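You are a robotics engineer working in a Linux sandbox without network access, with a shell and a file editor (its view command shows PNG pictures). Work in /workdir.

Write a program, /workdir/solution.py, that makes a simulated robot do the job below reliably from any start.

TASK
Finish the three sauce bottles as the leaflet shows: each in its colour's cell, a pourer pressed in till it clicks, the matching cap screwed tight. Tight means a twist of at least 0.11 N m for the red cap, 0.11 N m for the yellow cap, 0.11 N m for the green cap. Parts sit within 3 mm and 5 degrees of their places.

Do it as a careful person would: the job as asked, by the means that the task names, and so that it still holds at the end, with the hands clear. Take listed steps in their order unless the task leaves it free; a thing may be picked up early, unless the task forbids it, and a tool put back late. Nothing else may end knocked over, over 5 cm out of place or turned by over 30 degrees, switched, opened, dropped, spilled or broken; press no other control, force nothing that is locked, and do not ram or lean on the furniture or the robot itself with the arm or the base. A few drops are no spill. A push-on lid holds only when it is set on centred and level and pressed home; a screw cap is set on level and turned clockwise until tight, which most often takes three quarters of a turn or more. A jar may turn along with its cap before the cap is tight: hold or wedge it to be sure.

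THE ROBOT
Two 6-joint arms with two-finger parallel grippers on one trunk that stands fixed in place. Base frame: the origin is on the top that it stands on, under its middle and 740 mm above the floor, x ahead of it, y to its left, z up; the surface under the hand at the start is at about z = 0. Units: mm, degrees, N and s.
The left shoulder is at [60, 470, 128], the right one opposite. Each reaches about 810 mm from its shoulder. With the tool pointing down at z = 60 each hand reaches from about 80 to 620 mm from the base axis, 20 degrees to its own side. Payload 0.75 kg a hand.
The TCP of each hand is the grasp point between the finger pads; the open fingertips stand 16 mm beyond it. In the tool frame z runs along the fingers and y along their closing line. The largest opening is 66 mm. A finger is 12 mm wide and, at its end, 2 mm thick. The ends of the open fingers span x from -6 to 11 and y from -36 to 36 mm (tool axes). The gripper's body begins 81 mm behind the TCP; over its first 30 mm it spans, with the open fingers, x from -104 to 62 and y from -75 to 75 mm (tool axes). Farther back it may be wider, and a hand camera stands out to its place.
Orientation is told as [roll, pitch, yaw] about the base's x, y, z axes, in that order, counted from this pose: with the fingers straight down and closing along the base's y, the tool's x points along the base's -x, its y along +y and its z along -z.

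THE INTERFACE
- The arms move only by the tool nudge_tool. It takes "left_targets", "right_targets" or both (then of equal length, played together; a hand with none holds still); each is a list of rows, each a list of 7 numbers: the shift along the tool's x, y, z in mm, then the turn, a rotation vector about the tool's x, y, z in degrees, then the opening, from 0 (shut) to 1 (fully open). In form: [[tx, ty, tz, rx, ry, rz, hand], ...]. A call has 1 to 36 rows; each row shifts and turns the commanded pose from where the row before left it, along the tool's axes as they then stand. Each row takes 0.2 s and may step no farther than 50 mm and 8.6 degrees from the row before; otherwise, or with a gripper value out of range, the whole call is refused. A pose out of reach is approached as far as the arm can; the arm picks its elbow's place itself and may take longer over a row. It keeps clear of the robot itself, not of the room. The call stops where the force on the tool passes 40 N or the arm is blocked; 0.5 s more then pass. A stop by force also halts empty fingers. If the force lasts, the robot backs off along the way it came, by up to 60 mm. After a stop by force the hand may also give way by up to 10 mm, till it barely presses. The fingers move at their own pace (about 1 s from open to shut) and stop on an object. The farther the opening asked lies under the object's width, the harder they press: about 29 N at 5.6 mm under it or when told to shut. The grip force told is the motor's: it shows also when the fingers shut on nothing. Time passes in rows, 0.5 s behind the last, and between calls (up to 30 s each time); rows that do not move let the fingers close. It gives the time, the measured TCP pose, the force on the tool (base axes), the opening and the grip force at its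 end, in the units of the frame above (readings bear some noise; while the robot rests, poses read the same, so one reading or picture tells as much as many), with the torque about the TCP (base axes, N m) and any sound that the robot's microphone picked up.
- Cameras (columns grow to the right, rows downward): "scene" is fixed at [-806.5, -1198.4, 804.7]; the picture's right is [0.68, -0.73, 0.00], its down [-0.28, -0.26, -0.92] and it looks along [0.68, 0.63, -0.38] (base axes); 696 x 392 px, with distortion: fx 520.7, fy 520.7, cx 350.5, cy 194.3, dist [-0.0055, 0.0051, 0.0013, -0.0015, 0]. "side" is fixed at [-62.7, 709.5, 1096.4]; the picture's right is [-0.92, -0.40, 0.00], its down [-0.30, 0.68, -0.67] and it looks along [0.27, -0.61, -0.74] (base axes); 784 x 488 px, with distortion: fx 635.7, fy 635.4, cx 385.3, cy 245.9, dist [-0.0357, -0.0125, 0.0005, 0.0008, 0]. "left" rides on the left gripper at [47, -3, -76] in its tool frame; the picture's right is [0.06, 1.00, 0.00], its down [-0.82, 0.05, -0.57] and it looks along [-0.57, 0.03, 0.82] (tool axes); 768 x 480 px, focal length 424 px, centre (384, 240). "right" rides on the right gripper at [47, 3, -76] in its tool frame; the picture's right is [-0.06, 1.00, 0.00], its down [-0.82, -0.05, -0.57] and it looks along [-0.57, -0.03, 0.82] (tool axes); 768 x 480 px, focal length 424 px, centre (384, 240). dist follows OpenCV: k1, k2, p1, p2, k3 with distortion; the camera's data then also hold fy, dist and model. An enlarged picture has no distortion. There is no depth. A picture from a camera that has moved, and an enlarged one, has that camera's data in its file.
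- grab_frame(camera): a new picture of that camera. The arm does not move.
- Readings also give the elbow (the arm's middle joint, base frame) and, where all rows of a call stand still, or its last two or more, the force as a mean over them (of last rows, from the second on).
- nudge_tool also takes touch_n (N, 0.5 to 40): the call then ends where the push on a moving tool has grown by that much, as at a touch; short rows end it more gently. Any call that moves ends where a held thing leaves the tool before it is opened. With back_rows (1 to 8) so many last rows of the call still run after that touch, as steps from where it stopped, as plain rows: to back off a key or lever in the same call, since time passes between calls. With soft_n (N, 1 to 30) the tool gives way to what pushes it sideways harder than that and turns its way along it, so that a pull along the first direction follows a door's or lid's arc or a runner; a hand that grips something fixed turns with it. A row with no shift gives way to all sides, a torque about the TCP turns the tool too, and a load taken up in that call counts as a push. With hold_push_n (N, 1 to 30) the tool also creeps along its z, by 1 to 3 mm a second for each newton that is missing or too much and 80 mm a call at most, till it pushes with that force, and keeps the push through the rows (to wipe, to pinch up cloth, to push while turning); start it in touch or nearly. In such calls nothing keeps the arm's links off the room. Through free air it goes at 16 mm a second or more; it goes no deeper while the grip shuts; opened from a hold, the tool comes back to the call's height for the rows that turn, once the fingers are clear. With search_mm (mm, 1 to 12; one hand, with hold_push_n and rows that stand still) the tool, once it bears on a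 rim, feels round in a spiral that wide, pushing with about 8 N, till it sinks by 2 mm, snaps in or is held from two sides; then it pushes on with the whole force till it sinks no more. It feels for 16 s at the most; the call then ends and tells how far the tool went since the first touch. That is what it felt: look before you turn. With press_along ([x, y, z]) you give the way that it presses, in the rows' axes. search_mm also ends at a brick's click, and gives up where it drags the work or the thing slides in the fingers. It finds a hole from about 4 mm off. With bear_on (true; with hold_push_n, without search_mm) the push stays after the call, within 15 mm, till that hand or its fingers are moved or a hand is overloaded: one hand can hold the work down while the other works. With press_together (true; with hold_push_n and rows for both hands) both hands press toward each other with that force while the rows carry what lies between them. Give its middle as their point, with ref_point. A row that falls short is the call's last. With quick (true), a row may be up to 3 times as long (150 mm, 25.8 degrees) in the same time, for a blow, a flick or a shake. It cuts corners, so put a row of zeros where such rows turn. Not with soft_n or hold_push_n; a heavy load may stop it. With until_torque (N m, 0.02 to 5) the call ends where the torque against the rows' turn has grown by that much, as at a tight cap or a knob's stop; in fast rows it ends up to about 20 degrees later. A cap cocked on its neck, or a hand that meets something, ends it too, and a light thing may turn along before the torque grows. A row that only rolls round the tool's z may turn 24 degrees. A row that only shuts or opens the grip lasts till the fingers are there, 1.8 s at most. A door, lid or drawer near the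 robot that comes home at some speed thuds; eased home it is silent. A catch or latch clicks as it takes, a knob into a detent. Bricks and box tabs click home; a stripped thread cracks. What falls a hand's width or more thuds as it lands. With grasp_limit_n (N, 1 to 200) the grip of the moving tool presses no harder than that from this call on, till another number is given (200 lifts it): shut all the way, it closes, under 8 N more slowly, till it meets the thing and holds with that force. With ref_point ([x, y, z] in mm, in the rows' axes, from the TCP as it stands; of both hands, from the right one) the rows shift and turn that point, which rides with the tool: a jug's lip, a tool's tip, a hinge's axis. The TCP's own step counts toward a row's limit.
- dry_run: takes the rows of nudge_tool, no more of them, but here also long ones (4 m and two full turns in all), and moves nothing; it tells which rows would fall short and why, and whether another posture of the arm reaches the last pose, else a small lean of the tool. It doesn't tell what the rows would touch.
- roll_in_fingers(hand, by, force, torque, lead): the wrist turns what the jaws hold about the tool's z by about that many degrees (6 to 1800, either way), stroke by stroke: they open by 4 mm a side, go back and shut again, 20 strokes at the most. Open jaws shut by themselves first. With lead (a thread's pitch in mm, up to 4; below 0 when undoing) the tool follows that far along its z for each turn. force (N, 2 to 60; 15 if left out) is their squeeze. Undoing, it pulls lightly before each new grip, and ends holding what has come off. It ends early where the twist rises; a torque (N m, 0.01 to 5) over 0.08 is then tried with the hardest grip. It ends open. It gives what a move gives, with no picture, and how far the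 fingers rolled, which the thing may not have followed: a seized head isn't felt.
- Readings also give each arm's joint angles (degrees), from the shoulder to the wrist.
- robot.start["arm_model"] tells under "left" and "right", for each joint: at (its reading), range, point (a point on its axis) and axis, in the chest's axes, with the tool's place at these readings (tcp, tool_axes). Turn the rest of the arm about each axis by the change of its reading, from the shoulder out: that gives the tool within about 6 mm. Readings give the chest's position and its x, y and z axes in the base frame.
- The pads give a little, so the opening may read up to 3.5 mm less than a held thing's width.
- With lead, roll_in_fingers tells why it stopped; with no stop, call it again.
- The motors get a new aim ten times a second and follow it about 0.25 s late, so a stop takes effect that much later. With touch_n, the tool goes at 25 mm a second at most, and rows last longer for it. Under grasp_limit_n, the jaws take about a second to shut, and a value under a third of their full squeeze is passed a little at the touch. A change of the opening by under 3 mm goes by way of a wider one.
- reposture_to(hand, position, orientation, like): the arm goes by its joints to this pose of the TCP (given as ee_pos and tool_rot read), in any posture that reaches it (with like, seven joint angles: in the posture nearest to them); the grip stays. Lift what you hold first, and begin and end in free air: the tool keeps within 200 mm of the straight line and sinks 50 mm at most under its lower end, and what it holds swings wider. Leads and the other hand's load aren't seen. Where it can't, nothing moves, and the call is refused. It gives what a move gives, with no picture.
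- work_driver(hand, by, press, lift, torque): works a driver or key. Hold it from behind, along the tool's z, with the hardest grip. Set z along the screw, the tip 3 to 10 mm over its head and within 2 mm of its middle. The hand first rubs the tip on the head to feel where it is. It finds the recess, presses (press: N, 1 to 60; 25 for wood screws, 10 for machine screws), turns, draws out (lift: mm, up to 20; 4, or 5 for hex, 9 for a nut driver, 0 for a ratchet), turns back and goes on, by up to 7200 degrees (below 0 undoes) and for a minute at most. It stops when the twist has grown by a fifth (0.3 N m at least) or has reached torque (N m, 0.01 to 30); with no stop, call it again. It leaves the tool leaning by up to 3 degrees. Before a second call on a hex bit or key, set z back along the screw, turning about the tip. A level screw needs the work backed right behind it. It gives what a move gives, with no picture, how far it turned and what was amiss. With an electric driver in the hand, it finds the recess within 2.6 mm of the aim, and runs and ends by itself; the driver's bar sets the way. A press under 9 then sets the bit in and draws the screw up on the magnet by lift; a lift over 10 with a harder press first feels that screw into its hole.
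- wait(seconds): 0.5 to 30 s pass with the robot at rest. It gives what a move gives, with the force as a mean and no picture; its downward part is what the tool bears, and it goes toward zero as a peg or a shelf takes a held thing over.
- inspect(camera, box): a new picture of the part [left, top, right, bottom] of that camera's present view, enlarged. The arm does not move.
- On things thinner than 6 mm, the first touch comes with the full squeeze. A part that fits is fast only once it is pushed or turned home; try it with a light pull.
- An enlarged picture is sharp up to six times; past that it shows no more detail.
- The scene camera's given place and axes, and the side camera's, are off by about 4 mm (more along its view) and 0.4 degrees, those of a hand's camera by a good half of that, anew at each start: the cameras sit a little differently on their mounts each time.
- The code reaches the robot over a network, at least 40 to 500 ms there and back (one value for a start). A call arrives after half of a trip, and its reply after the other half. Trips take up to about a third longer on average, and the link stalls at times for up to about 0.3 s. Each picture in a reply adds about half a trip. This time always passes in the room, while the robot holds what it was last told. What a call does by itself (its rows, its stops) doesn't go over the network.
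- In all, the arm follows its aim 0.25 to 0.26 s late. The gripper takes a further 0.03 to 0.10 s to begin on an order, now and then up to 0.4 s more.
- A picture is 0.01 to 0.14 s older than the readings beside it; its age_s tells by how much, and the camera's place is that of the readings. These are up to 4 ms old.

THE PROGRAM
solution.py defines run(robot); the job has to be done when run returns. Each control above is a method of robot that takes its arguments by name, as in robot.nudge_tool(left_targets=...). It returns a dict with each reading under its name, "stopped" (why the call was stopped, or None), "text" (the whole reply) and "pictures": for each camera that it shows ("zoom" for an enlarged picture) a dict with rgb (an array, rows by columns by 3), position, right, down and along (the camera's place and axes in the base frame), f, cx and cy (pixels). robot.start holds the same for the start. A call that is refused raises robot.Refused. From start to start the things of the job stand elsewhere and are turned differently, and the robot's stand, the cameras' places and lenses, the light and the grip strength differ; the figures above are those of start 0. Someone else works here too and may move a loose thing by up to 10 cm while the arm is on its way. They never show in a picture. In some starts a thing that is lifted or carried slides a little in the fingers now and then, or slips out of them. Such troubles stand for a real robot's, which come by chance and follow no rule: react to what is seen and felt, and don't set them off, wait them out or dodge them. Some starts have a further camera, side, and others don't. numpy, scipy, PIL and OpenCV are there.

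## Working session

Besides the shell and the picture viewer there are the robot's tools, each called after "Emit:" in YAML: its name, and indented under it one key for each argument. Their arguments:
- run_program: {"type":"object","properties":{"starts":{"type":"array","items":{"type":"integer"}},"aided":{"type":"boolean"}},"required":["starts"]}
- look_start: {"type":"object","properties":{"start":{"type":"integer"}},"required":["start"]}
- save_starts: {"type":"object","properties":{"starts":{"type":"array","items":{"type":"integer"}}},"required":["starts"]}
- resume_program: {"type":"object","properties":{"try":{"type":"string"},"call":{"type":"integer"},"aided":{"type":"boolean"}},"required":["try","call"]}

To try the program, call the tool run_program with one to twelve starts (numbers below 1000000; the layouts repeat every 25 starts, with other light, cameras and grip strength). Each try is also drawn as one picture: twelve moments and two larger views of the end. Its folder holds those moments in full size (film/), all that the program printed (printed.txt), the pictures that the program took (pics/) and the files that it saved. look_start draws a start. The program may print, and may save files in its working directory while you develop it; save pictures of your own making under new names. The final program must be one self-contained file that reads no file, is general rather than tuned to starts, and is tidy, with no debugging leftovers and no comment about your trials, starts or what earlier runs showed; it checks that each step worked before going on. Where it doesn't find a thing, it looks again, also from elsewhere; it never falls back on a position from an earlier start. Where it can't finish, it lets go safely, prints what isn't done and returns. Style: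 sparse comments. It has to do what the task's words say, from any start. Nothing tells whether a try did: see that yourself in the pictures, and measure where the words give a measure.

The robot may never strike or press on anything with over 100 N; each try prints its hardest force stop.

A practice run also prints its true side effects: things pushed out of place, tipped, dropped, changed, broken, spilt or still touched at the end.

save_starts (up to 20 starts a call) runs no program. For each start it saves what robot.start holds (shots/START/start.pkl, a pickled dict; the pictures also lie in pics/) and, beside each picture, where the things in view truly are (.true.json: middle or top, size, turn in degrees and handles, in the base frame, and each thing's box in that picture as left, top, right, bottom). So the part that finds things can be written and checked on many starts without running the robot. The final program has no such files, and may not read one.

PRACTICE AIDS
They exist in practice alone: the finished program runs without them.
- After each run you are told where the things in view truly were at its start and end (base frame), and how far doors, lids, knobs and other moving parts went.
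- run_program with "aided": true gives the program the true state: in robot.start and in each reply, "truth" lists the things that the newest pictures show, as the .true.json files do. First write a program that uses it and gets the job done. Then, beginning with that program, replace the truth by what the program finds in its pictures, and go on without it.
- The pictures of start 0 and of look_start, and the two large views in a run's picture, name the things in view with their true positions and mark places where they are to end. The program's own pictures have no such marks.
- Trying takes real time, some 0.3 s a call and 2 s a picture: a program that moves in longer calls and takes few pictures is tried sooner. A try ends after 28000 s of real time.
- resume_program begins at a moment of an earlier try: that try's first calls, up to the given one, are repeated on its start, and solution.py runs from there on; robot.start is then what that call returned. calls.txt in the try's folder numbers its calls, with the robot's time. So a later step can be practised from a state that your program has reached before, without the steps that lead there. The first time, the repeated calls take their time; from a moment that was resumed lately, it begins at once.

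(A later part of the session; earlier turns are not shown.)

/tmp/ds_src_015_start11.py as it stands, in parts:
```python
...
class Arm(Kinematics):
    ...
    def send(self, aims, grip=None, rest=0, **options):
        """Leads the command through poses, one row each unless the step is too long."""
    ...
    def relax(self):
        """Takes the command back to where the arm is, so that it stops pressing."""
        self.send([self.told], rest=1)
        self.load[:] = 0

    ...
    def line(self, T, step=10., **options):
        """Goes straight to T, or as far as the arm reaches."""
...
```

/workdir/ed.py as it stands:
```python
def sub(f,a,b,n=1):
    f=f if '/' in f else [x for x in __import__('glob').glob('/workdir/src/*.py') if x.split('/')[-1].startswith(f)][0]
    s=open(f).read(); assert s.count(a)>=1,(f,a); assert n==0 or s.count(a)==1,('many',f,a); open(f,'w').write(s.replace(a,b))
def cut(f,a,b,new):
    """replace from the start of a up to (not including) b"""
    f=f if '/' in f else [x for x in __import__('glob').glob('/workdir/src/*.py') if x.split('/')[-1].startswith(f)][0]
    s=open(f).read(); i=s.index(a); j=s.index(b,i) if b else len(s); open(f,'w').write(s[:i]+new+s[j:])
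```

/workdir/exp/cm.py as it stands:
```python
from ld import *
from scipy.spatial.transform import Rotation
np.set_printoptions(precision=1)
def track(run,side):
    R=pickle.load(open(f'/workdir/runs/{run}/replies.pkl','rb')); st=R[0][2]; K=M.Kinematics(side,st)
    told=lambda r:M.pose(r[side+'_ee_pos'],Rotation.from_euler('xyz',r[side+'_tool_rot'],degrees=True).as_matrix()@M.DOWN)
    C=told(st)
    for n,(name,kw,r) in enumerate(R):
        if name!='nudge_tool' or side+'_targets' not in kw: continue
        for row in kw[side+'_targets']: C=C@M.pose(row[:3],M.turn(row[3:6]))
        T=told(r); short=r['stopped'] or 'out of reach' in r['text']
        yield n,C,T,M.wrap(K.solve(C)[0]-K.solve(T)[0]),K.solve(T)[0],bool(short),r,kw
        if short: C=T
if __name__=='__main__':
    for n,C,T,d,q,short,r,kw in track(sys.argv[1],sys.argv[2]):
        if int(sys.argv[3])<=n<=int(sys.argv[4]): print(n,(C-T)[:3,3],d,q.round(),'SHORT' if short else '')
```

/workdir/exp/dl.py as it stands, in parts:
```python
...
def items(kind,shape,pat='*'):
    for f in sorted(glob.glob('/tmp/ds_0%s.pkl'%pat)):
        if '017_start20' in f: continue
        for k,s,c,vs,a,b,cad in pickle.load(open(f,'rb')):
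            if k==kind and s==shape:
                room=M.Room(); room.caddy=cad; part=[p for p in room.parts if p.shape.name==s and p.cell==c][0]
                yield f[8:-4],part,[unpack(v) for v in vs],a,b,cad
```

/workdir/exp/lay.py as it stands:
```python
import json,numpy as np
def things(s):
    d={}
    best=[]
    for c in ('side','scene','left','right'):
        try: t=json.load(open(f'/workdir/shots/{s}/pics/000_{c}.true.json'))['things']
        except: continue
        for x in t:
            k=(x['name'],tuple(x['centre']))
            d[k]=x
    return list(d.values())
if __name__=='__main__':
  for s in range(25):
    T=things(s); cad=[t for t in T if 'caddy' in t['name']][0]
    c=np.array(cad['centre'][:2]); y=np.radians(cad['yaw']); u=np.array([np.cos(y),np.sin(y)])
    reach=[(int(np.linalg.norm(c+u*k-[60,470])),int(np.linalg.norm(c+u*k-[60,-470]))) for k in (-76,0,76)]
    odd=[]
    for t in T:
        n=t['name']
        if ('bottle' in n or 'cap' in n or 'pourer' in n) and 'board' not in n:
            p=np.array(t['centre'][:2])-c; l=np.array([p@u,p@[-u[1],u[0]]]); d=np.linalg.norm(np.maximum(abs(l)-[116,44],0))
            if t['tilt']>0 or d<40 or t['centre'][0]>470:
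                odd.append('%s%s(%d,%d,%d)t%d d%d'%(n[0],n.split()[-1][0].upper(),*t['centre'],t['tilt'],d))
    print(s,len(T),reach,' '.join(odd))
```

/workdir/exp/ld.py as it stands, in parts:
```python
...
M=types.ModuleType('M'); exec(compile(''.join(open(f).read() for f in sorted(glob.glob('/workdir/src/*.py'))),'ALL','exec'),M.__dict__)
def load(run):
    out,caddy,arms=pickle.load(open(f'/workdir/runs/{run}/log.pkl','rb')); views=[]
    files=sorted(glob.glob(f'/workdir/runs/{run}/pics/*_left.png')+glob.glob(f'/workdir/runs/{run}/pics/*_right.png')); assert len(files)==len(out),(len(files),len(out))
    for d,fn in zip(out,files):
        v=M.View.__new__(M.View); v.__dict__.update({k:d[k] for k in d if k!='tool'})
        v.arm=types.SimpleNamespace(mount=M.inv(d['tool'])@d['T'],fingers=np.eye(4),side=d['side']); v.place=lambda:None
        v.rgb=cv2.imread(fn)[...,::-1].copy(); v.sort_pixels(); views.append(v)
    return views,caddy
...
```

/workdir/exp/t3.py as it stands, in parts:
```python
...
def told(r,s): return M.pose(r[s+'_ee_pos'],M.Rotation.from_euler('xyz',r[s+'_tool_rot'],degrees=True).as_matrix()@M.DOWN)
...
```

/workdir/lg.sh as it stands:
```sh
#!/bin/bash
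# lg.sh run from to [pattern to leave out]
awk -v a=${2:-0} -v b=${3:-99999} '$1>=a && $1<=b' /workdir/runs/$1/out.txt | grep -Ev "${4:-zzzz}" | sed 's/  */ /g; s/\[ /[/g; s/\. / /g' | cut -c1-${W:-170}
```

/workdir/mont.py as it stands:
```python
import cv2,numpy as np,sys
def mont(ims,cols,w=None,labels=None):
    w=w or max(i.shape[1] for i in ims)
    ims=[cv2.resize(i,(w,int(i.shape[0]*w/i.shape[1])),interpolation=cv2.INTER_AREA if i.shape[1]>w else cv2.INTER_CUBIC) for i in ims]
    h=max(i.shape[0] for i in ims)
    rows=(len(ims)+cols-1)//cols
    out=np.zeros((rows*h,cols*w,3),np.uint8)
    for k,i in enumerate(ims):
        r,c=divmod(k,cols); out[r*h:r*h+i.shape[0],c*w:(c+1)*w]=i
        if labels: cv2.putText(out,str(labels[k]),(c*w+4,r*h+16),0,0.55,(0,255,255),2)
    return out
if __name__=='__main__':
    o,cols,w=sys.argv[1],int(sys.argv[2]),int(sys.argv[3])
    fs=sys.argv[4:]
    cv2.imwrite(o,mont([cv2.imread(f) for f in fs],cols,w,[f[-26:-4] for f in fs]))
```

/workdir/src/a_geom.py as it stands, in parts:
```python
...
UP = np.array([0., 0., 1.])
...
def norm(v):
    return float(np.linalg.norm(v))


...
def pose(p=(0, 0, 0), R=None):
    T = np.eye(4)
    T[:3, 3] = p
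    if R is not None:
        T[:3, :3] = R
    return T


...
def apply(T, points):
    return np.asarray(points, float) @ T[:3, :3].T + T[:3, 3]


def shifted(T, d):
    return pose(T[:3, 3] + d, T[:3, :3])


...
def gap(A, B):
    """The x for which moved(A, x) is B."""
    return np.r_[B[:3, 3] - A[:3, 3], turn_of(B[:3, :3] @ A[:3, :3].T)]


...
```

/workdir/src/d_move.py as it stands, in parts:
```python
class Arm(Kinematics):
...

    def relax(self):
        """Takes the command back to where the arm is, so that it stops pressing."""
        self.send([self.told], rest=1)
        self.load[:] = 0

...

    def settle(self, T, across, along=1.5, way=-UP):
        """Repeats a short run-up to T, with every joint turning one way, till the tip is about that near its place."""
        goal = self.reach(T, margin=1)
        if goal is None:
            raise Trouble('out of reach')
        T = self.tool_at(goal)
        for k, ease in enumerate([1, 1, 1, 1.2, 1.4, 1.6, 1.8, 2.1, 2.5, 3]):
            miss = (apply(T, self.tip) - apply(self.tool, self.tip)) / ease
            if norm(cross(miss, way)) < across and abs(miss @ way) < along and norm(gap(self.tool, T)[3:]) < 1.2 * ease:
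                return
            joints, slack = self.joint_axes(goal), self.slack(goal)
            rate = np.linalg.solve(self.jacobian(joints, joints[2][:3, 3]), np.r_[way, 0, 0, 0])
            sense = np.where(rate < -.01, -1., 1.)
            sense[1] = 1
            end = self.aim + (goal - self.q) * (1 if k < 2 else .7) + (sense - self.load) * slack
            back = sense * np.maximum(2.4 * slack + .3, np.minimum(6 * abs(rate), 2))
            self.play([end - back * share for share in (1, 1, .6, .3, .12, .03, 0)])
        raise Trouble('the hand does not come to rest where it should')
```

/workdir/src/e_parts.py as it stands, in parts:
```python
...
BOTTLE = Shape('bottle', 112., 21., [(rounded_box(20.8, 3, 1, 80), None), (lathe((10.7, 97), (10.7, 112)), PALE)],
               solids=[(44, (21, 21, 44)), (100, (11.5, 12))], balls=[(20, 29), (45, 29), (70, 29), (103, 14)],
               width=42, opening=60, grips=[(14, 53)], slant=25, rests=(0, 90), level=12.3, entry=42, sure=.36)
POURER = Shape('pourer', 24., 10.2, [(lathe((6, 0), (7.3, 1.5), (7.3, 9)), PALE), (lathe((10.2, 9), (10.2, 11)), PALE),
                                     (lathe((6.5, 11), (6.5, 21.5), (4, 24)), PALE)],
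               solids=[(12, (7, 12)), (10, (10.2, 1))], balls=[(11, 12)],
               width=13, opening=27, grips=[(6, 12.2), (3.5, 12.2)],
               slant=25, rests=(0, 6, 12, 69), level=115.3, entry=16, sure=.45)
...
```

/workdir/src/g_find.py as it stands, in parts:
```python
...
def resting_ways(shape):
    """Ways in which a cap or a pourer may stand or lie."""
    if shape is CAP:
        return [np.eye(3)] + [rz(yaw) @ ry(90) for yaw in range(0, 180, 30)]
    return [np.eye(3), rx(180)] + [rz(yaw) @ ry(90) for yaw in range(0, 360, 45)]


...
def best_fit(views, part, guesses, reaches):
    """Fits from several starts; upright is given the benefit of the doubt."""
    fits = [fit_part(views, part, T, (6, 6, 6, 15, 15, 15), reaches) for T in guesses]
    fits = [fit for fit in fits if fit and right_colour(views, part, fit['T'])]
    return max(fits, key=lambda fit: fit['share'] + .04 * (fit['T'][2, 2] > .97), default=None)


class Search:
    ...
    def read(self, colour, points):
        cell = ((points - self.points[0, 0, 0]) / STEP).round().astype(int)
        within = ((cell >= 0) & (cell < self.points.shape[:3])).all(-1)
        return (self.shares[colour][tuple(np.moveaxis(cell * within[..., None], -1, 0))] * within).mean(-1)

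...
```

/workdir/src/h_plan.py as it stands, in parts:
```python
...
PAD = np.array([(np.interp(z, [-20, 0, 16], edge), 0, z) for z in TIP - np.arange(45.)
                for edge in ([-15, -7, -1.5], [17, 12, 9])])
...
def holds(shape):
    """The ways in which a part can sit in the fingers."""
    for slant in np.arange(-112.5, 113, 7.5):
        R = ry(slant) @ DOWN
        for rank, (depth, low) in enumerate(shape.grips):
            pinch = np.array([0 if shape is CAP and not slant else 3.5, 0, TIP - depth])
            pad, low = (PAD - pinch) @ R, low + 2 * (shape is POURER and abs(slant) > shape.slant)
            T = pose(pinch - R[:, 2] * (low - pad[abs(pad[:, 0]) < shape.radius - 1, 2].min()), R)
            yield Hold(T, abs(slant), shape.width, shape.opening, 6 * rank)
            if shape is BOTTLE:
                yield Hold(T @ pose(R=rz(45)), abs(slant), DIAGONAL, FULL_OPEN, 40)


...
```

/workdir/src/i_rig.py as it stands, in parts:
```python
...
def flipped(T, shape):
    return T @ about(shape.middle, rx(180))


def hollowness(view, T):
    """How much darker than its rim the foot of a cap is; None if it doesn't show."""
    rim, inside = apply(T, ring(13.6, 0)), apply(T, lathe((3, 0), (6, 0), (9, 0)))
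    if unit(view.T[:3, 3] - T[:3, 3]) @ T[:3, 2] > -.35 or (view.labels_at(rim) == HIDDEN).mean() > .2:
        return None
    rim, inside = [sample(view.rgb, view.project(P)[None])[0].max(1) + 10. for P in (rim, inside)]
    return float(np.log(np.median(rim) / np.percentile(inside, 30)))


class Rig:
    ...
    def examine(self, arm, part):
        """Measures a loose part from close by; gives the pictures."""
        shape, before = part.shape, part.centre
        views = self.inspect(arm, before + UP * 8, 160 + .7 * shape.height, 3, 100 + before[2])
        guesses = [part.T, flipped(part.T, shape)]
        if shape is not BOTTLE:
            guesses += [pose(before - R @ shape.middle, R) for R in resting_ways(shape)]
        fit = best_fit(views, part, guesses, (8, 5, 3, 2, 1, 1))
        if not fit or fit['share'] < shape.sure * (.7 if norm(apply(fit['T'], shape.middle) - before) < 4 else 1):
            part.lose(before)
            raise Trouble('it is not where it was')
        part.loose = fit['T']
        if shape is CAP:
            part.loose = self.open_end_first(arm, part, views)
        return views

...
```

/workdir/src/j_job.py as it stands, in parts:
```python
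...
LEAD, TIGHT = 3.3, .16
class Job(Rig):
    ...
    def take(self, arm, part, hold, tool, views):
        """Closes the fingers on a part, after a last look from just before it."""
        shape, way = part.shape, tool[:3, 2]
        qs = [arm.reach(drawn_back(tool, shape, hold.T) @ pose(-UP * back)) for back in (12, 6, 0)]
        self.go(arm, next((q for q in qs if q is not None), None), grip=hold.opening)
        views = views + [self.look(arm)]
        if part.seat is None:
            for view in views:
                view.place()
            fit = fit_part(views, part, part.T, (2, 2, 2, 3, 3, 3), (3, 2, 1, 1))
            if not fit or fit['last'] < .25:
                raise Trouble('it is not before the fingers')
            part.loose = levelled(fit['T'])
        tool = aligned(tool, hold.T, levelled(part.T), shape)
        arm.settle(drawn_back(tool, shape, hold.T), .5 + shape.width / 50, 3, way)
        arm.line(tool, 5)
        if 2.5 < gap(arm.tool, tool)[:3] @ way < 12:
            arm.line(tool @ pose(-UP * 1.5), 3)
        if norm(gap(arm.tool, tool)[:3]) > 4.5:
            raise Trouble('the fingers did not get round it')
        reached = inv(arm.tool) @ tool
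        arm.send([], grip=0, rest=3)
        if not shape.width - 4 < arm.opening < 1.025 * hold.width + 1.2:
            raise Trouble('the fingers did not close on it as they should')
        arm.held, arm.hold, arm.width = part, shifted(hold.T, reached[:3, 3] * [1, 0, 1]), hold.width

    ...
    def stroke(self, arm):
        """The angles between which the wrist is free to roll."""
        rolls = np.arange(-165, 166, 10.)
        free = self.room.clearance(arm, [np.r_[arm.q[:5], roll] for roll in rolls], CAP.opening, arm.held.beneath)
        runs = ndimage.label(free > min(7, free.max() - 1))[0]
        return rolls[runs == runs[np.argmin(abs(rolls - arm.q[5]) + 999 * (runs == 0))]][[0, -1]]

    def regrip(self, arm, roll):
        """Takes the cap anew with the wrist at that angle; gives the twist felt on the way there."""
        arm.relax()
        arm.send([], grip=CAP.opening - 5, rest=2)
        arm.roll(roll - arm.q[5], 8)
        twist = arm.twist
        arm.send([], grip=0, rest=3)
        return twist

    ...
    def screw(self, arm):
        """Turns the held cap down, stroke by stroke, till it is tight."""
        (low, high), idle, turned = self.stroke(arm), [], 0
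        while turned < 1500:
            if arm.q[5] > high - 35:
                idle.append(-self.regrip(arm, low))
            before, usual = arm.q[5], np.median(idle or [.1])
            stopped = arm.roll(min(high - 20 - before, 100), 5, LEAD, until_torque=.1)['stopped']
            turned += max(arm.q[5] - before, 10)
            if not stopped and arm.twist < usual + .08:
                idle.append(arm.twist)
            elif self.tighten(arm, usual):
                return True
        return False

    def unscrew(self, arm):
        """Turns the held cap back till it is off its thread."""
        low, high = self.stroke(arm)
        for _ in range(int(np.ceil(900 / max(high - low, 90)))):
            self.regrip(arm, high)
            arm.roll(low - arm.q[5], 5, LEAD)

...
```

```bash
cd /workdir/exp && cat > se.py <<'EOF'
from cm import *
res={}
for d in sorted(glob.glob('/workdir/runs/01[5-8]*')):
    try: L=[l.split() for l in open(d+'/out.txt')]; R=pickle.load(open(d+'/replies.pkl','rb'))
    except Exception: continue
    for l in L:
        if l[2:4]==['>','advance']: part=l[4][1:4]
        if l[2:4] in(['>','fasten'],['>','set_down']): what=l[3]
        if l[2:4]==['>','let_go']:
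            n=int(l[0]); k=l[4]+'_ee_pos'; z=[np.array(R[n+i][2][k]) for i in range(3)]
            res.setdefault((what,part),[]).append((z[1][2]-z[0][2],z[2][2]-z[1][2],M.norm((z[1]-z[0])[:2]),M.norm((z[2]-z[1])[:2])))
for k,v in sorted(res.items()):
    v=np.array(v); print(k,len(v),*[np.percentile(v[:,i],[0,10,50,90,100] if i<2 else [50,100]) for i in range(4)])
EOF
python3 se.py; cd ..; W=130 ./lg.sh 018_start58 371 408 "caddy|hollow|choose"
```

```text
('fasten', 'bot') 97 [-0.8 -0.1  0.1  0.9  4.1] [-2.3 -0.4  0.1  0.7  3.4] [0.2 1.6] [0.5 3.6]
('fasten', 'cap') 108 [-1.1 -0.1  0.   0.1 11.8] [-2.3 -0.3  0.   0.3  1.9] [0.1 1.7] [0.2 1.6]
('fasten', 'pou') 95 [-1.  -0.4  0.   0.4  3.2] [-4.4 -0.4  0.   0.4  1.5] [0.4 1.6] [0.4 3.3]
('set_down', 'bot') 41 [-0.2  0.   0.1  0.6  2.9] [-3.5 -1.2  0.1  0.8  1.7] [0.4 3.2] [0.8 3.1]
('set_down', 'cap') 42 [-1.7 -0.1  0.1  0.6  1.6] [-3.1 -0.7  0.   0.3  0.6] [0.6 3.2] [0.6 3. ]
('set_down', 'pou') 17 [0.  0.  0.2 0.5 0.7] [-0.6 -0.3  0.   0.3  0.6] [0.8 5.4] [0.7 1.7]
 371 820 truth yellow cap [305.0, 35.0, 157.0] 120.0 4
 371 820 hold T[-0.8 -0.2 23.2] z[1 0 -100.] share 0.61 [-0 0 0.1 0 -0.1 0 ]
 371 820 < line_up T[307.7 37.9 132 ] z[0 -0 -100.] cpu 6
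 372 825 truth yellow cap [306.0, 37.0, 132.0] 120.0 0
 372 825  r 18 [308.9 35.1 139.2] g 29.5 F [3.3 7.2 13.3] tz 0.02 q6 -147.3
 372 825 < lower 7.55 
 372 825 < enter T[307.7 37.9 132 ] z[0 -0 -100.] cpu 6
 372 825 > fasten right T[307.7 37.9 132 ] z[0 -0 -100.]
 372 825 > screw right
 372 825 > stroke right
 372 825 < stroke [-165 165.] 
 373 832  r 21 [308.2 33.4 137.8] g 29.6 F [9.4 17.5 20.1] tz 0.11 q6 -47.9
 374 836 truth white pourer [309.0, 37.0, 128.0] 1
 374 836 truth yellow cap [309.0, 37.0, 131.0] -79.0 1
 374 836 truth white pourer [231.0, 34.0, 127.0] 0
 374 836  r 21 [308.2 34.3 136.5] g 29.5 F [10.6 19.9 19.7] tz 0.06 q6 52.2
 375 841 truth yellow cap [306.0, 36.0, 130.0] -172.0 1
 375 841  r 19 [307 35.1 135.4] g 29.5 F [2.2 6.6 9.5] tz 0.03 q6 145.1
 376 842  r 2 [307.8 36.2 135.6] g 29.5 F [-14.8 -27.4 -8.3] tz -0.08 q6 145.1
 377 844  r 2 [307.7 36.3 135.5] g 41.6 F [-0.9 -1.5 -0.6] tz -0.04 q6 145.1
 378 852  r 36 [311.3 35.5 134.9] g 41.6 F [-13.2 -24.9 -7.7] tz -0.05 q6 -141.1
 379 854  r 3 [311.5 35.6 137.2] g 41.6 F [-1.9 -3 2.1] tz -0.01 q6 -165.2
 380 855  r 3 [311.6 36.1 137 ] g 29.9 F [0 2 5.] tz 0.02 q6 -165.2
 381 862  r 21 [312 32.1 135.1] g 29.9 F [8.4 17.2 15.8] tz 0.09 q6 -66.1
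 382 868 truth yellow sauce bottle [309.0, 38.0, 70.0] -88.0 4
 382 868 truth white pourer [312.0, 40.0, 129.0] 4
 382 868 truth yellow cap [312.0, 40.0, 129.0] -14.0 4
 382 868  r 21 [309.3 35.3 135.7] g 29.6 F [4.4 12.9 11.6] tz 0.08 q6 34.1
 383 872 truth yellow sauce bottle [308.0, 35.0, 69.0] -89.0 3
 383 872 truth white pourer [309.0, 33.0, 128.0] 3
 383 872 truth yellow cap [309.0, 33.0, 128.0] -113.0 3
 383 872  r 21 [308.6 35.5 134.1] g 29.6 F [0.2 2.2 4.2] tz 0.03 q6 133.9
 384 874  r 2 [308.9 37.4 134.7] g 29.5 F [-13.8 -23.9 -2.9] tz -0.1 q6 133.7
 385 876 truth yellow cap [306.0, 36.0, 127.0] -112.0 0
 385 876  r 2 [308.7 37.4 134.6] g 42.7 F [-1.1 -1.6 -1.1] tz -0.03 q6 133.7
 386 884  r 36 [313.7 36.3 125.7] g 42.7 F [9.9 18.7 4.7] tz 0.03 q6 -149.0
 387 885  r 2 [313.4 35.6 127.1] g 42.7 F [-3.4 -6 -4.1] tz 0.0 q6 -164.7
 388 886  r 3 [312.5 36.6 127.2] g 29.3 F [8.3 18 5.9] tz 0.02 q6 -165.1
 389 894 truth yellow sauce bottle [308.0, 38.0, 71.0] -88.0 2
 389 894 truth white pourer [308.0, 40.0, 131.0] 2
 389 894 truth yellow cap [308.0, 40.0, 129.0] 149.0 2
 389 894  r 21 [312.9 33.5 130 ] g 28.9 F [0.6 -0.3 2.4] tz 0.13 q6 -66.0
 389 894 > tighten right 0.05
 390 896 truth white pourer [308.0, 40.0, 128.0] 2
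 390 896  r 3 [312.8 33.5 127.6] g 28.9 F [3.8 6.2 4 ] tz 0.08 q6 -64.2
 391 897  r 3 [312.7 33.5 127.6] g 28.9 F [7.1 13.4 5.9] tz 0.14 q6 -62.8
 392 898  r 3 [312.6 33.5 127.6] g 28.8 F [-3.4 -5.8 -3.2] tz 0.1 q6 -61.3
 393 900  r 3 [312.5 33.5 127.6] g 28.8 F [6.3 11.5 7.3] tz 0.09 q6 -60.0
 393 900 < tighten False 
 394 903 truth yellow cap [309.0, 42.0, 127.0] 120.0 4
 394 903  r 21 [311.2 33.5 127.8] g 28.8 F [4.2 6.8 5.4] tz -0.13 q6 -35.8 >> stopped in row 6 (right hand): the torque grew by th
 394 903 > tighten right 0.05
 395 904  r 3 [311.1 33.3 127.8] g 28.8 F [3.7 5.7 3.1] tz 0.1 q6 -35.7
 396 905  r 3 [311.2 33.2 127.9] g 28.5 F [-12 -26.3 -10.9] tz 0.44 q6 -35.3
 397 907  r 3 [310.8 32.6 127.6] g 28.5 F [12 19.4 12 ] tz 0.64 q6 -34.6
 397 907 < tighten True 
 397 907 < screw True 
 397 907 > let_go right
 398 908  r 2 [311.2 32.7 129.5] g 28.5 F [-12.1 -24.1 -9.3] tz -0.01 q6 -34.9
 399 910 truth yellow sauce bottle [307.0, 36.0, 68.0] -88.0 0
 399 910 truth yellow cap [307.0, 36.0, 126.0] 120.0 0
 399 910  r 2 [311.3 32.6 128.5] g 44.9 F [-8.8 -14.6 -6.3] tz -0.04 q6 -34.9
 400 912  r 7 [308.1 31.3 165.7] g 44.9 F [8.2 14.8 1.2] tz -0.02 q6 -35.0
 400 912 > find_seat right ycap[307 38 126.] t0
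 401 915  r 10 [298.5 6.9 225.6] g 65.8 F [7.8 22.1 7.7] tz -0.12 q6 -84.4
 403 922  r 30 [265 36.3 217.3] g 65.8 F [-3.2 -15.4 -6 ] tz 0.0 q6 128.7
 405 925  r 6 [291 6.1 227.4] g 65.8 F [11.4 18.9 8.2] tz 0.11 q6 86.2
 406 925 fit cap 3 share 0.68 last 0.55 [-0.3 -1.4 1.8 -0.4 0.1 -1.1]
 406 925 fit cap 3 share 0.68 last 0.53 [-0.3 -1.5 -3.8 -0.4 -0 -0.3]
 406 925 fit cap 3 share 0.68 last 0.54 [-0.4 -1.5 -9.5 -0.3 -0 -0.3]
 406 925 < find_seat True 
 406 925 ! advance TROUBLE it is not home
 406 925 > free_hands ycap[307 37 129.] t0
 407 926  r 2 [290.8 5.7 227.1] g 65.8 F [3.3 7.8 3.4] tz -0.03 q6 85.1
 408 928  r 2 [290.8 5.6 227 ] g 65.8 F [2.7 5.8 3.1] tz -0.04 q6 85.1
```

```bash
cd /workdir && cat > /tmp/e.py <<'EOF'
import sys; sys.path.insert(0,'/workdir')
from ed import *
sub('d','''    def relax(self):
        """Takes the command back to where the arm is, so that it stops pressing."""
        self.send([self.told], rest=1)
''','''    def relax(self, under=0.):
        """Takes the command back to where the arm is, or a little under that, so that it stops pressing."""
        self.send([shifted(self.told, -UP * under)], rest=1)
''')
sub('d','''    def settle(self''','''    def keep_to(self, point, tries):
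        """Brings the hand's reading back to a point; left to itself the arm creeps off by some millimetres."""
        for _ in range(tries):
            miss = point - self.told[:3, 3]
            if norm(miss) > 1.8:
                self.line(shifted(self.tool, miss), 3, rest=1)

    def settle(self''')
sub('j','''    def regrip(self, arm, roll):
        """Takes the cap anew with the wrist at that angle; gives the twist felt on the way there."""
        arm.relax()
''','''    def regrip(self, arm, roll, point):
        """Takes the cap anew at a point, with the wrist at that angle; gives the twist felt on the way there."""
        arm.relax(4)
''')
sub('j','''        twist = arm.twist
''','''        twist = arm.twist
        arm.keep_to(point, 3)
''')
sub('j','''        (low, high), idle, turned = self.stroke(arm), [], 0
        while turned < 1500:
            if arm.q[5] > high - 35:
                idle.append(-self.regrip(arm, low))
''','''        (low, high), idle, turned, point = self.stroke(arm), [], 0, arm.told[:3, 3].copy()
        while turned < 1500:
            if arm.q[5] > high - 35:
                idle.append(-self.regrip(arm, low, point))
            else:
                arm.keep_to(point, 1)
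''')
sub('j','''            turned += max(arm.q[5] - before, 10)
''','''            turned += max(arm.q[5] - before, 10)
            point[2] = min(point[2] - LEAD * (arm.q[5] - before) / 360, arm.told[2, 3])
''')
sub('j','self.regrip(arm, high)','self.regrip(arm, high, arm.told[:3, 3])')
EOF
python3 /tmp/e.py; python3 - <<'EOF'
import cv2,numpy as np
ims=[]
for f in ('z0222_pourer','z0237_pourer','z0253_pourer'):
    im=cv2.imread('/workdir/runs/018_start50/%s.jpg'%f)[:,-768:]
    ims.append(cv2.resize(im[130:430,234:534],None,fx=1.7,fy=1.7,interpolation=cv2.INTER_CUBIC))
im=cv2.imread('/workdir/runs/018_start50/z0258_held.jpg'); ims.append(cv2.resize(im[130:430,234:534],None,fx=1.7,fy=1.7,interpolation=cv2.INTER_CUBIC))
cv2.imwrite('/workdir/v/a.png',np.vstack([np.hstack(ims[:2]),np.hstack(ims[2:])]))
EOF
```

```text
(no output)
```

View /workdir/v/a.png

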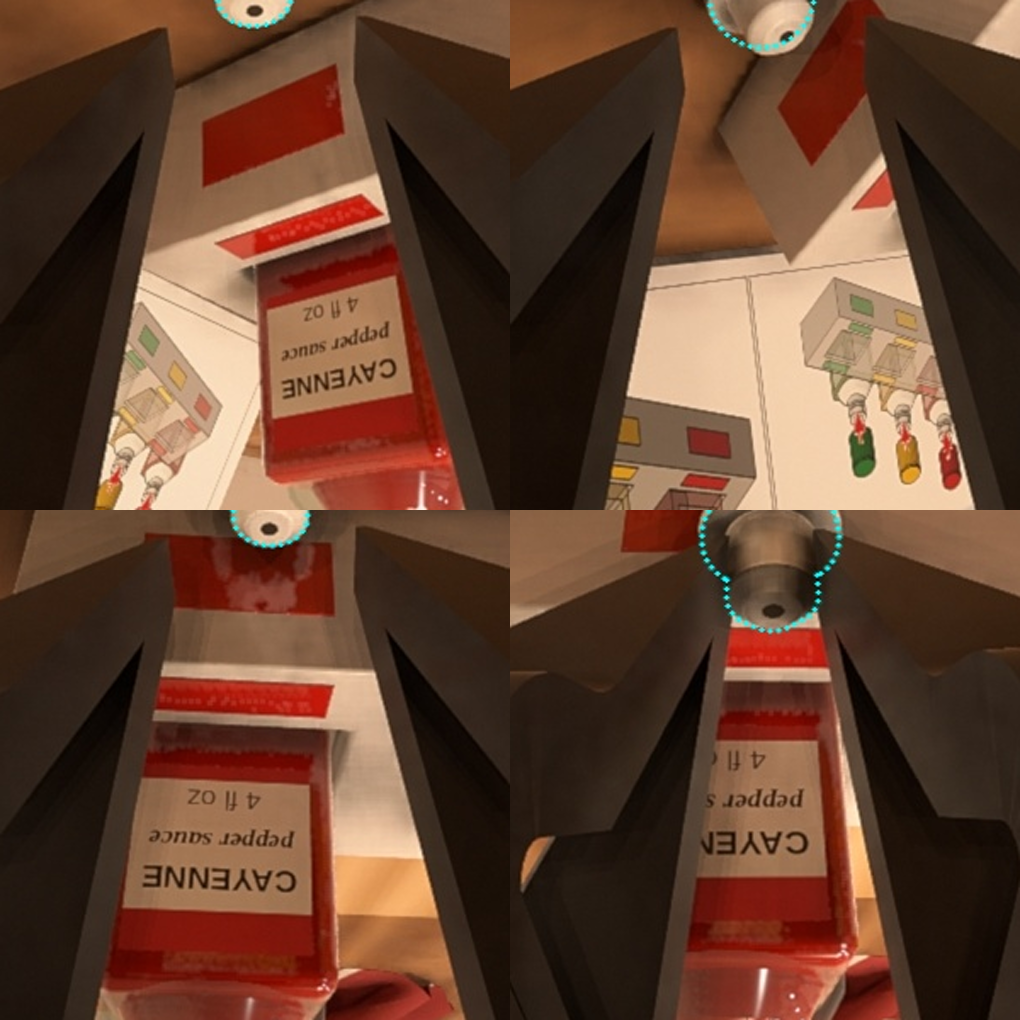

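```bash
cd /workdir/exp && cat > tp.py <<'EOF'
from ld import *
import re
np.set_printoptions(precision=1)
F=lambda s:np.array([float(x) for x in s.split()])
rows=[]
for d in sorted(glob.glob('/workdir/runs/'+sys.argv[1])):
    L=open(d+'/out.txt').read().split('\n')
    for i,l in enumerate(L):
        m=re.search(r'> take \w+ \wpourer\[.*?\] t(\d+) hold\(slant (\d+) w (\d+) \[(.*?)\]\)',l)
        if not m: continue
        plan=F(m[4]); g=None
        for l2 in L[i+1:i+40]:
            if ' g ' in l2 and ' . ' in l2: g=float(l2.split(' g ')[1].split()[0])
            h=re.search(r'hold T\[(.*?)\] z\[(.*?)\] share (\S+)',l2)
            if h:
                T,z=F(h[1]),F(h[2])/100; P=M.PAD-T; along=P@z; side=np.linalg.norm(P-along[:,None]*z,axis=1)
                rows.append((int(m[2]),int(m[1]),along[side<9.2].min(),g,*(T-plan),d[-11:],l.split()[0])); break
            if 'TROUBLE' in l2: print('FAIL',d[-11:],l.split()[0],'tilt',m[1],'slant',m[2],l2[20:80]); break
            if '> fasten' in l2: break
for s in sorted({r[0] for r in rows}):
    r=[x for x in rows if x[0]==s]; v=np.array([x[2:7] for x in r])
    print('slant',s,len(r),'lowest pad',np.percentile(v[:,0],[0,10,50,90,100]),'flange grips',(v[:,1]>15).sum(),'dx',np.percentile(v[:,2],[0,50,100]),'dz',np.percentile(v[:,4],[0,50,100]))
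EOF
python3 tp.py '01[4-8]*'
```

```text
FAIL 014_start13 357 tilt 2 slant 7 ROUBLE it is not before the fingers
FAIL 014_start16 326 tilt 2 slant 22 ROUBLE the fingers did not close on it as they should
FAIL 014_start16 359 tilt 66 slant 22 ROUBLE the fingers did not close on it as they should
FAIL 014_start16 376 tilt 107 slant 90  TROUBLE no way to take it
FAIL 014_start16 469 tilt 109 slant 90 ROUBLE the fingers did not close on it as they should
FAIL 014_start16 485 tilt 109 slant 90 ROUBLE it slipped out of the fingers
FAIL 014_start16 512 tilt 1 slant 22 ROUBLE the fingers did not close on it as they should
FAIL 014_start16 564 tilt 109 slant 105 ROUBLE the fingers did not close on it as they should
FAIL 014_start16 580 tilt 111 slant 105 ROUBLE the fingers did not close on it as they should
FAIL 014_start16 699 tilt 1 slant 22 ROUBLE the fingers did not close on it as they should
FAIL 014_start16 715 tilt 1 slant 22 ROUBLE the fingers did not close on it as they should
FAIL 014_start16 729 tilt 1 slant 22 ROUBLE the fingers did not close on it as they should
FAIL 014_start16 783 tilt 65 slant 52 ROUBLE the fingers did not close on it as they should
FAIL 014_start16 798 tilt 110 slant 105 ROUBLE the fingers did not close on it as they should
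FAIL /014_start2 180 tilt 0 slant 0 ROUBLE it is not before the fingers
FAIL 015_start16 251 tilt 70 slant 45 ROUBLE the fingers did not close on it as they should
FAIL 015_start16 265 tilt 70 slant 45 ROUBLE the fingers did not close on it as they should
FAIL 015_start16 280 tilt 70 slant 45 ROUBLE the fingers did not close on it as they should
FAIL 015_start18 188 tilt 1 slant 7 ROUBLE it is not before the fingers
FAIL 015_start23 278 tilt 69 slant 37 ROUBLE the fingers did not close on it as they should
FAIL 015_start23 296 tilt 70 slant 37 ROUBLE the fingers did not close on it as they should
FAIL 015_start23 313 tilt 69 slant 30 ROUBLE the fingers did not close on it as they should
FAIL 015_start23 367 tilt 67 slant 30 ROUBLE the fingers did not close on it as they should
FAIL 017_start20 400 tilt 111 slant 105 ROUBLE the fingers did not close on it as they should
FAIL 018_start50 220 tilt 2 slant 22 ROUBLE the fingers did not close on it as they should
FAIL 018_start50 235 tilt 50 slant 22 ROUBLE the fingers did not close on it as they should
FAIL 018_start51 168 tilt 2 slant 7 ROUBLE it is not before the fingers
slant 0 43 lowest pad [10.  11.1 12.4 13.3 13.7] flange grips 0 dx [-1.5  0.   1.2] dz [-2.2  0.2  1.5]
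slant 7 11 lowest pad [10.4 11.1 12.3 13.7 15.4] flange grips 0 dx [-2.1 -0.5  0.3] dz [-1.7  0.1  3.2]
slant 15 9 lowest pad [11.7 11.7 12.2 14.2 16.1] flange grips 0 dx [-1.1 -0.4  0.9] dz [-0.6  0.   4.1]
slant 22 4 lowest pad [11.4 11.6 12.4 13.2 13.3] flange grips 0 dx [-2.4 -0.3  1.5] dz [-0.2  0.3  1. ]
slant 30 2 lowest pad [13.3 13.3 13.4 13.6 13.6] flange grips 0 dx [0.3 0.4 0.4] dz [-1.3 -1.1 -0.9]
slant 37 3 lowest pad [14.1 14.2 14.8 16.1 16.4] flange grips 0 dx [-1.3 -0.8  1.1] dz [-0.9  0.2  3.7]
slant 52 1 lowest pad [14.9 14.9 14.9 14.9 14.9] flange grips 0 dx [-1.4 -1.4 -1.4] dz [-0.6 -0.6 -0.6]
slant 90 5 lowest pad [12.  12.2 12.6 15.5 16.7] flange grips 1 dx [-3.4 -1.6 -0.4] dz [0.  0.2 9.4]
```

```bash
cd /workdir && cat > /tmp/e.py <<'EOF'
import sys; sys.path.insert(0,'/workdir')
from ed import *
sub('h','''            pad, low = (PAD - pinch) @ R, low + 2 * (shape is POURER and abs(slant) > shape.slant)
''','''            pad, low = (PAD - pinch) @ R, low + min(abs(slant) / 15, 2) * (shape is POURER)
''')
sub('j','''        if 2.5 < gap(arm.tool, tool)[:3] @ way < 12:
            arm.line(tool @ pose(-UP * 1.5), 3)
''','''        miss = gap(arm.tool, tool)[:3]
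        if 2.5 < miss @ way < 12:
            arm.line(tool @ pose(-UP * 1.5), 3)
        elif shape is POURER and miss[2] > 1.5:  # so low, the fingers would close on the flange
            arm.line(tool, 3)
''')
cut('i','''        guesses = [part.T, flipped(part.T, shape)]''','''        if not fit or fit['share'] < shape.sure''','''        fit = refit(views, part, part.T)
        if fit and norm(apply(fit['T'], shape.middle) - before) > 4:
            fit = refit(views, part, fit['T'])
''')
sub('i','''def hollowness(''','''def refit(views, part, T):
    """The best fit about a pose, whichever way up the part may be."""
    shape, guesses = part.shape, [T, flipped(T, part.shape)]
    if shape is not BOTTLE:
        guesses += [pose(apply(T, shape.middle) - R @ shape.middle, R) for R in resting_ways(shape)]
    return best_fit(views, part, guesses, (8, 5, 3, 2, 1, 1))


def hollowness(''')
EOF
python3 /tmp/e.py; W=150 ./lg.sh 018_start51 502 528 "caddy|hollow"; echo; W=150 ./lg.sh 018_start52 148 172 "caddy|hollow"
```

```text
 502 1141  l 30 [348.7 1 118.6] g 65.5 F [9.4 -16.6 -1.3] tz -0.08 q6 -50.3
 504 1144  l 6 [359.3 10.4 116.2] g 65.5 F [8.5 -18.9 1.2] tz 0.12 q6 -80.4
 505 1144 best cap ('0.88', array([-0.4, 0.1, 0.1, 3.3, -21.1, 0 ]), 'T[369.3 -50.8 15.9] z[-11 99 -0.]')
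 506 1147  l 6 [358.1 25.5 108 ] g 65.5 F [6 -11.3 -1.7] tz -0.14 q6 -53.7
 507 1147 < examine [v501 v503 v505 v507] 
 507 1147 < choose [left hold(slant 60 w 31 [-15 0 18.4]) T[366.8 -28.7 24.2] z[6 -50 -86.]] cpu 5
 507 1147 > take left gcap[367 -33 16.] t90 hold(slant 60 w 31 [-15 0 18.4]) T[366.8 -28.7 24.2] z[6 -50 -86.] [v501 v503 v505 v507]
 508 1154  l 8 [361.1 11.5 65.3] g 46.7 F [2 -3.4 4.9] tz -0.18 q6 -45.9
 509 1154 fit cap 5 share 0.83 last 0.76 [-0.2 0.2 0.5 -1 0 -0.2]
 510 1157  l 7 [360 6.6 49 ] g 46.7 F [-9.5 10.9 2.6] tz -0.11 q6 -48.3
 511 1159  l 7 [359.1 4.7 49.4] g 46.7 F [-8.9 12.2 1 ] tz 0.05 q6 -48.1
 511 1159 settle 2 [-0 -1.2 -0.1 -0.1 0 0.1]
 512 1162  l 8 [361.7 -14 16.8] g 46.7 F [-8.8 12.1 2.2] tz -0.14 q6 -48.4
 513 1163  l 3 [362.3 -15.5 17.2] g 29.8 F [-2.1 4.2 2.4] tz -0.11 q6 -48.4
 513 1163 > lift left
 514 1166 truth green cap [361.0, -25.0, 46.0] 7.0 90
 514 1166  l 7 [361.9 -13.3 46.6] g 29.8 F [-0.9 0 -8.6] tz 0.11 q6 -45.7
 515 1166 hold T[-15.1 0.1 19 ] z[87 -0 -50.] share 0.67 [0.1 0.1 0 -0.1 0.1 -0.1]
 515 1166 < lift v515 
 515 1166 > set_down left 
 515 1166 ! set_down TROUBLE no clear way
 515 1166 ! advance TROUBLE no clear way
 515 1166 > free_hands gcap[367 -33 16.] t91
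 516 1168  l 2 [362.7 -13.5 48.1] g 29.8 F [0.1 -0.1 2.8] tz -0.11 q6 -45.1
 517 1171 truth green cap [361.0, -24.0, 80.0] 8.0 89
 517 1171  l 9 [363.2 -12.9 80.2] g 29.8 F [-0.7 -0.3 -8.4] tz 0.09 q6 -42.3
 517 1171 > set_down left 
 517 1171 ! set_down TROUBLE no clear way
 517 1171 ! free_hands TROUBLE no clear way
 517 1171 > free_hands gcap[367 -33 16.] t91
 518 1176  l 2 [364 -12.8 83.6] g 29.8 F [-7.5 9.2 -0.6] tz 0.03 q6 -41.6
 519 1178 truth green cap [363.0, -25.0, 114.0] 10.0 89
 519 1178  l 9 [366.5 -12.7 114.7] g 29.8 F [-0.4 0.6 -8.2] tz 0.04 q6 -38.8
 519 1178 > set_down left 
 519 1178 ! set_down TROUBLE no clear way
 519 1178 ! free_hands TROUBLE no clear way
 519 1178 > free_hands gcap[367 -33 16.] t91
 520 1184 truth green cap [364.0, -24.0, 117.0] 10.0 88
 520 1184  l 2 [367.8 -12 118 ] g 29.8 F [-5.7 7.6 -0.2] tz -0.05 q6 -38.2
 521 1186 truth green cap [365.0, -25.0, 147.0] 12.0 88
 521 1186  l 9 [369.2 -12.9 148.5] g 29.8 F [-0.5 -0.1 -6.2] tz 0.06 q6 -35.8
 521 1186 > set_down left 
 522 1196 truth green cap [277.0, 263.0, 53.0] 151.0 13
 522 1196  l 26 [288.4 271.8 66.8] g 29.8 F [2.3 -1.7 5 ] tz -0.16 q6 22.7
 523 1196 hold T[-15 0.1 19 ] z[86 -0 -50.] share 0.64 [0.1 0 -0.1 0 0.1 -0.1]
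 524 1199 truth green cap [278.0, 266.0, 26.0] 151.0 13
 524 1199  l 5 [289.6 274.5 40.5] g 29.8 F [-1 0.3 3.2] tz -0.03 q6 22.3
 525 1201 truth green cap [280.0, 267.0, 20.0] 150.0 13
 525 1201  l 7 [291.2 275.6 34.5] g 29.8 F [2.5 -0.8 10.2] tz -0.04 q6 21.4
 525 1201 > let_go left
 526 1202  l 2 [290.6 274.6 34.7] g 29.8 F [-7.7 5.3 -0.4] tz -0.09 q6 21.4
 527 1204 truth green cap [286.0, 266.0, 18.0] 151.0 0
 527 1204  l 2 [290.8 273.6 35 ] g 45.6 F [-3.2 2.2 -1.4] tz 0.03 q6 21.6
 528 1206  l 7 [319.7 273.7 60.9] g 45.6 F [-12.7 6 2.3] tz 0.07 q6 22.3
 528 1206 > advance gcap[295 261 18.] t0
 528 1206 < choose [left hold(slant 0 w 31 [0 0 22.7]) T[295.2 260.7 22.7] z[0 0 -100.]] 
 528 1206 > examine left gcap[295 261 18.] t0

 148 288 truth yellow sauce bottle [225.0, -96.0, 106.0] -13.0 2
 148 288 hold T[-17 0.1 60.6] z[29 -0 -96.] share 0.54 [0 0.1 0.2 -0.1 0.2 0.2]
 148 288 < line_up T[227.3 -97.3 75.9] z[-6 -29 -96.] cpu 7
 149 291 truth yellow sauce bottle [227.0, -97.0, 99.0] -13.0 3
 149 291  l 10 [225.2 -101.3 103.3] g 41.5 F [3.5 -11.8 14.7] tz 0.06 q6 146.0
 149 291 < lower 31.82 
 150 293  l 5 [225.1 -101.7 103.3] g 41.5 F [3.3 -3.6 19.6] tz -0.03 q6 145.9
 150 293 < lower 31.68 
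 151 294  l 2 [225.3 -101.7 103.3] g 41.5 F [-3.6 14.5 -7.5] tz 0.0 q6 146.0
 152 296 truth yellow sauce bottle [224.0, -100.0, 125.0] -13.0 2
 152 296  l 6 [223.5 -104.4 129.7] g 41.5 F [-7.3 26.6 -9.6] tz 0.0 q6 147.1
 152 296 > line_up left T[227.3 -97.3 75.9] z[-6 -29 -96.]
 153 296 hold T[-17.9 0.3 60 ] z[31 -0 -95.] share 0.54 [-1 0.2 -0.6 -0.1 -0.9 -0.1]
 154 300 truth yellow sauce bottle [248.0, -123.0, 168.0] -13.0 11
 154 300  l 8 [245.5 -127.6 172.5] g 41.5 F [-8.8 26.8 -9.8] tz -0.06 q6 145.4
 155 300 hold T[-17.5 0.1 60.8] z[30 -0 -95.] share 0.55 [0.4 -0.3 0.8 0.2 0.5 -0.1]
 155 300 < sight_place T[226.8 -99 12.6] z[0 -0 100.] 
 156 305 truth yellow sauce bottle [292.0, -136.0, 130.0] -13.0 14
 156 305  l 6 [288.2 -139.9 132.8] g 41.5 F [-7.2 17.7 -5 ] tz 0.01 q6 140.0
 157 305 hold T[-17.5 -0.1 60.8] z[30 0 -95.] share 0.55 [0 -0.2 0 0.1 0 0.1]
 157 305 < sight_place T[226.8 -98.8 12.8] z[-0 0 100.] 
 158 308 truth yellow sauce bottle [227.0, -97.0, 127.0] -13.0 2
 158 308  l 7 [226.3 -101.7 131.6] g 41.5 F [-7.4 26.1 -9 ] tz -0.02 q6 146.4
 159 310 truth yellow sauce bottle [224.0, -97.0, 110.0] -13.0 2
 159 310  l 7 [222.5 -101.8 114.5] g 41.5 F [-0.5 1 -0.2] tz 0.03 q6 146.4
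 160 312  l 7 [223.4 -101.5 114.3] g 41.5 F [-0.8 0.4 2.1] tz 0.0 q6 146.3
 161 314 truth yellow sauce bottle [226.0, -96.0, 108.0] -13.0 2
 161 314  l 7 [224.5 -101 112.9] g 41.5 F [1.5 -6 3.3] tz 0.01 q6 146.3
 162 316  l 7 [224.1 -101.3 110.8] g 41.5 F [-5.5 15.9 -4.7] tz 0.02 q6 146.3
 163 318  l 7 [223.8 -102.1 114.6] g 41.5 F [-2.3 7.5 -2.4] tz -0.04 q6 146.5
 163 318 settle 5 [-0.4 -0.5 1 -0 0 0.1]
 164 318 hold T[-18.3 0.3 59.9] z[31 -0 -95.] share 0.59 [-0.9 0.4 -0.9 -0.2 -0.8 -0.1]
 165 321  l 7 [223.4 -101.9 114.1] g 41.5 F [-0.4 -1.8 2 ] tz 0.03 q6 145.9
 165 321 settle 1 [-0.5 -0.1 1 -0.1 -0.2 -0 ]
 166 321 hold T[-18.6 0.3 59.8] z[31 -0 -95.] share 0.58 [-0.2 0 -0.1 -0.1 -0.2 0.2]
 166 321 < line_up T[227 -97.5 75.4] z[-7 -31 -95.] cpu 7
 167 324 truth yellow sauce bottle [226.0, -97.0, 99.0] -13.0 3
 167 324  l 11 [224.6 -100.8 103.1] g 41.5 F [2.6 -9.2 16.6] tz 0.02 q6 145.5
 167 324 < lower 32.36 
 168 326  l 6 [224.3 -101.7 103.1] g 41.5 F [1.6 1.1 16.9] tz 0.01 q6 145.5
 168 326 < lower 32.19 
 169 327  l 2 [224.4 -102 103.2] g 41.5 F [-3.4 15.1 -6.5] tz -0.03 q6 145.6
 170 329 truth yellow sauce bottle [224.0, -99.0, 127.0] -13.0 2
 170 329  l 5 [223.3 -103.8 131.4] g 41.5 F [-7.7 26.3 -8.6] tz 0.02 q6 146.7
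 170 329 ! enter TROUBLE it does not go in
 170 329 ! advance TROUBLE it does not go in
 170 329 > free_hands ybottle[396 87 66.] t0
 171 330 truth yellow sauce bottle [223.0, -100.0, 131.0] -13.0 2
 171 330  l 2 [222.3 -105.3 135.1] g 41.5 F [-5 18.7 -9.4] tz -0.01 q6 146.9
 172 332 truth yellow sauce bottle [225.0, -102.0, 165.0] -13.0 2
 172 332  l 9 [224.8 -107.6 169.8] g 41.5 F [-7.3 27.1 -11.6] tz 0.0 q6 148.7
 172 332 > set_down left 
```

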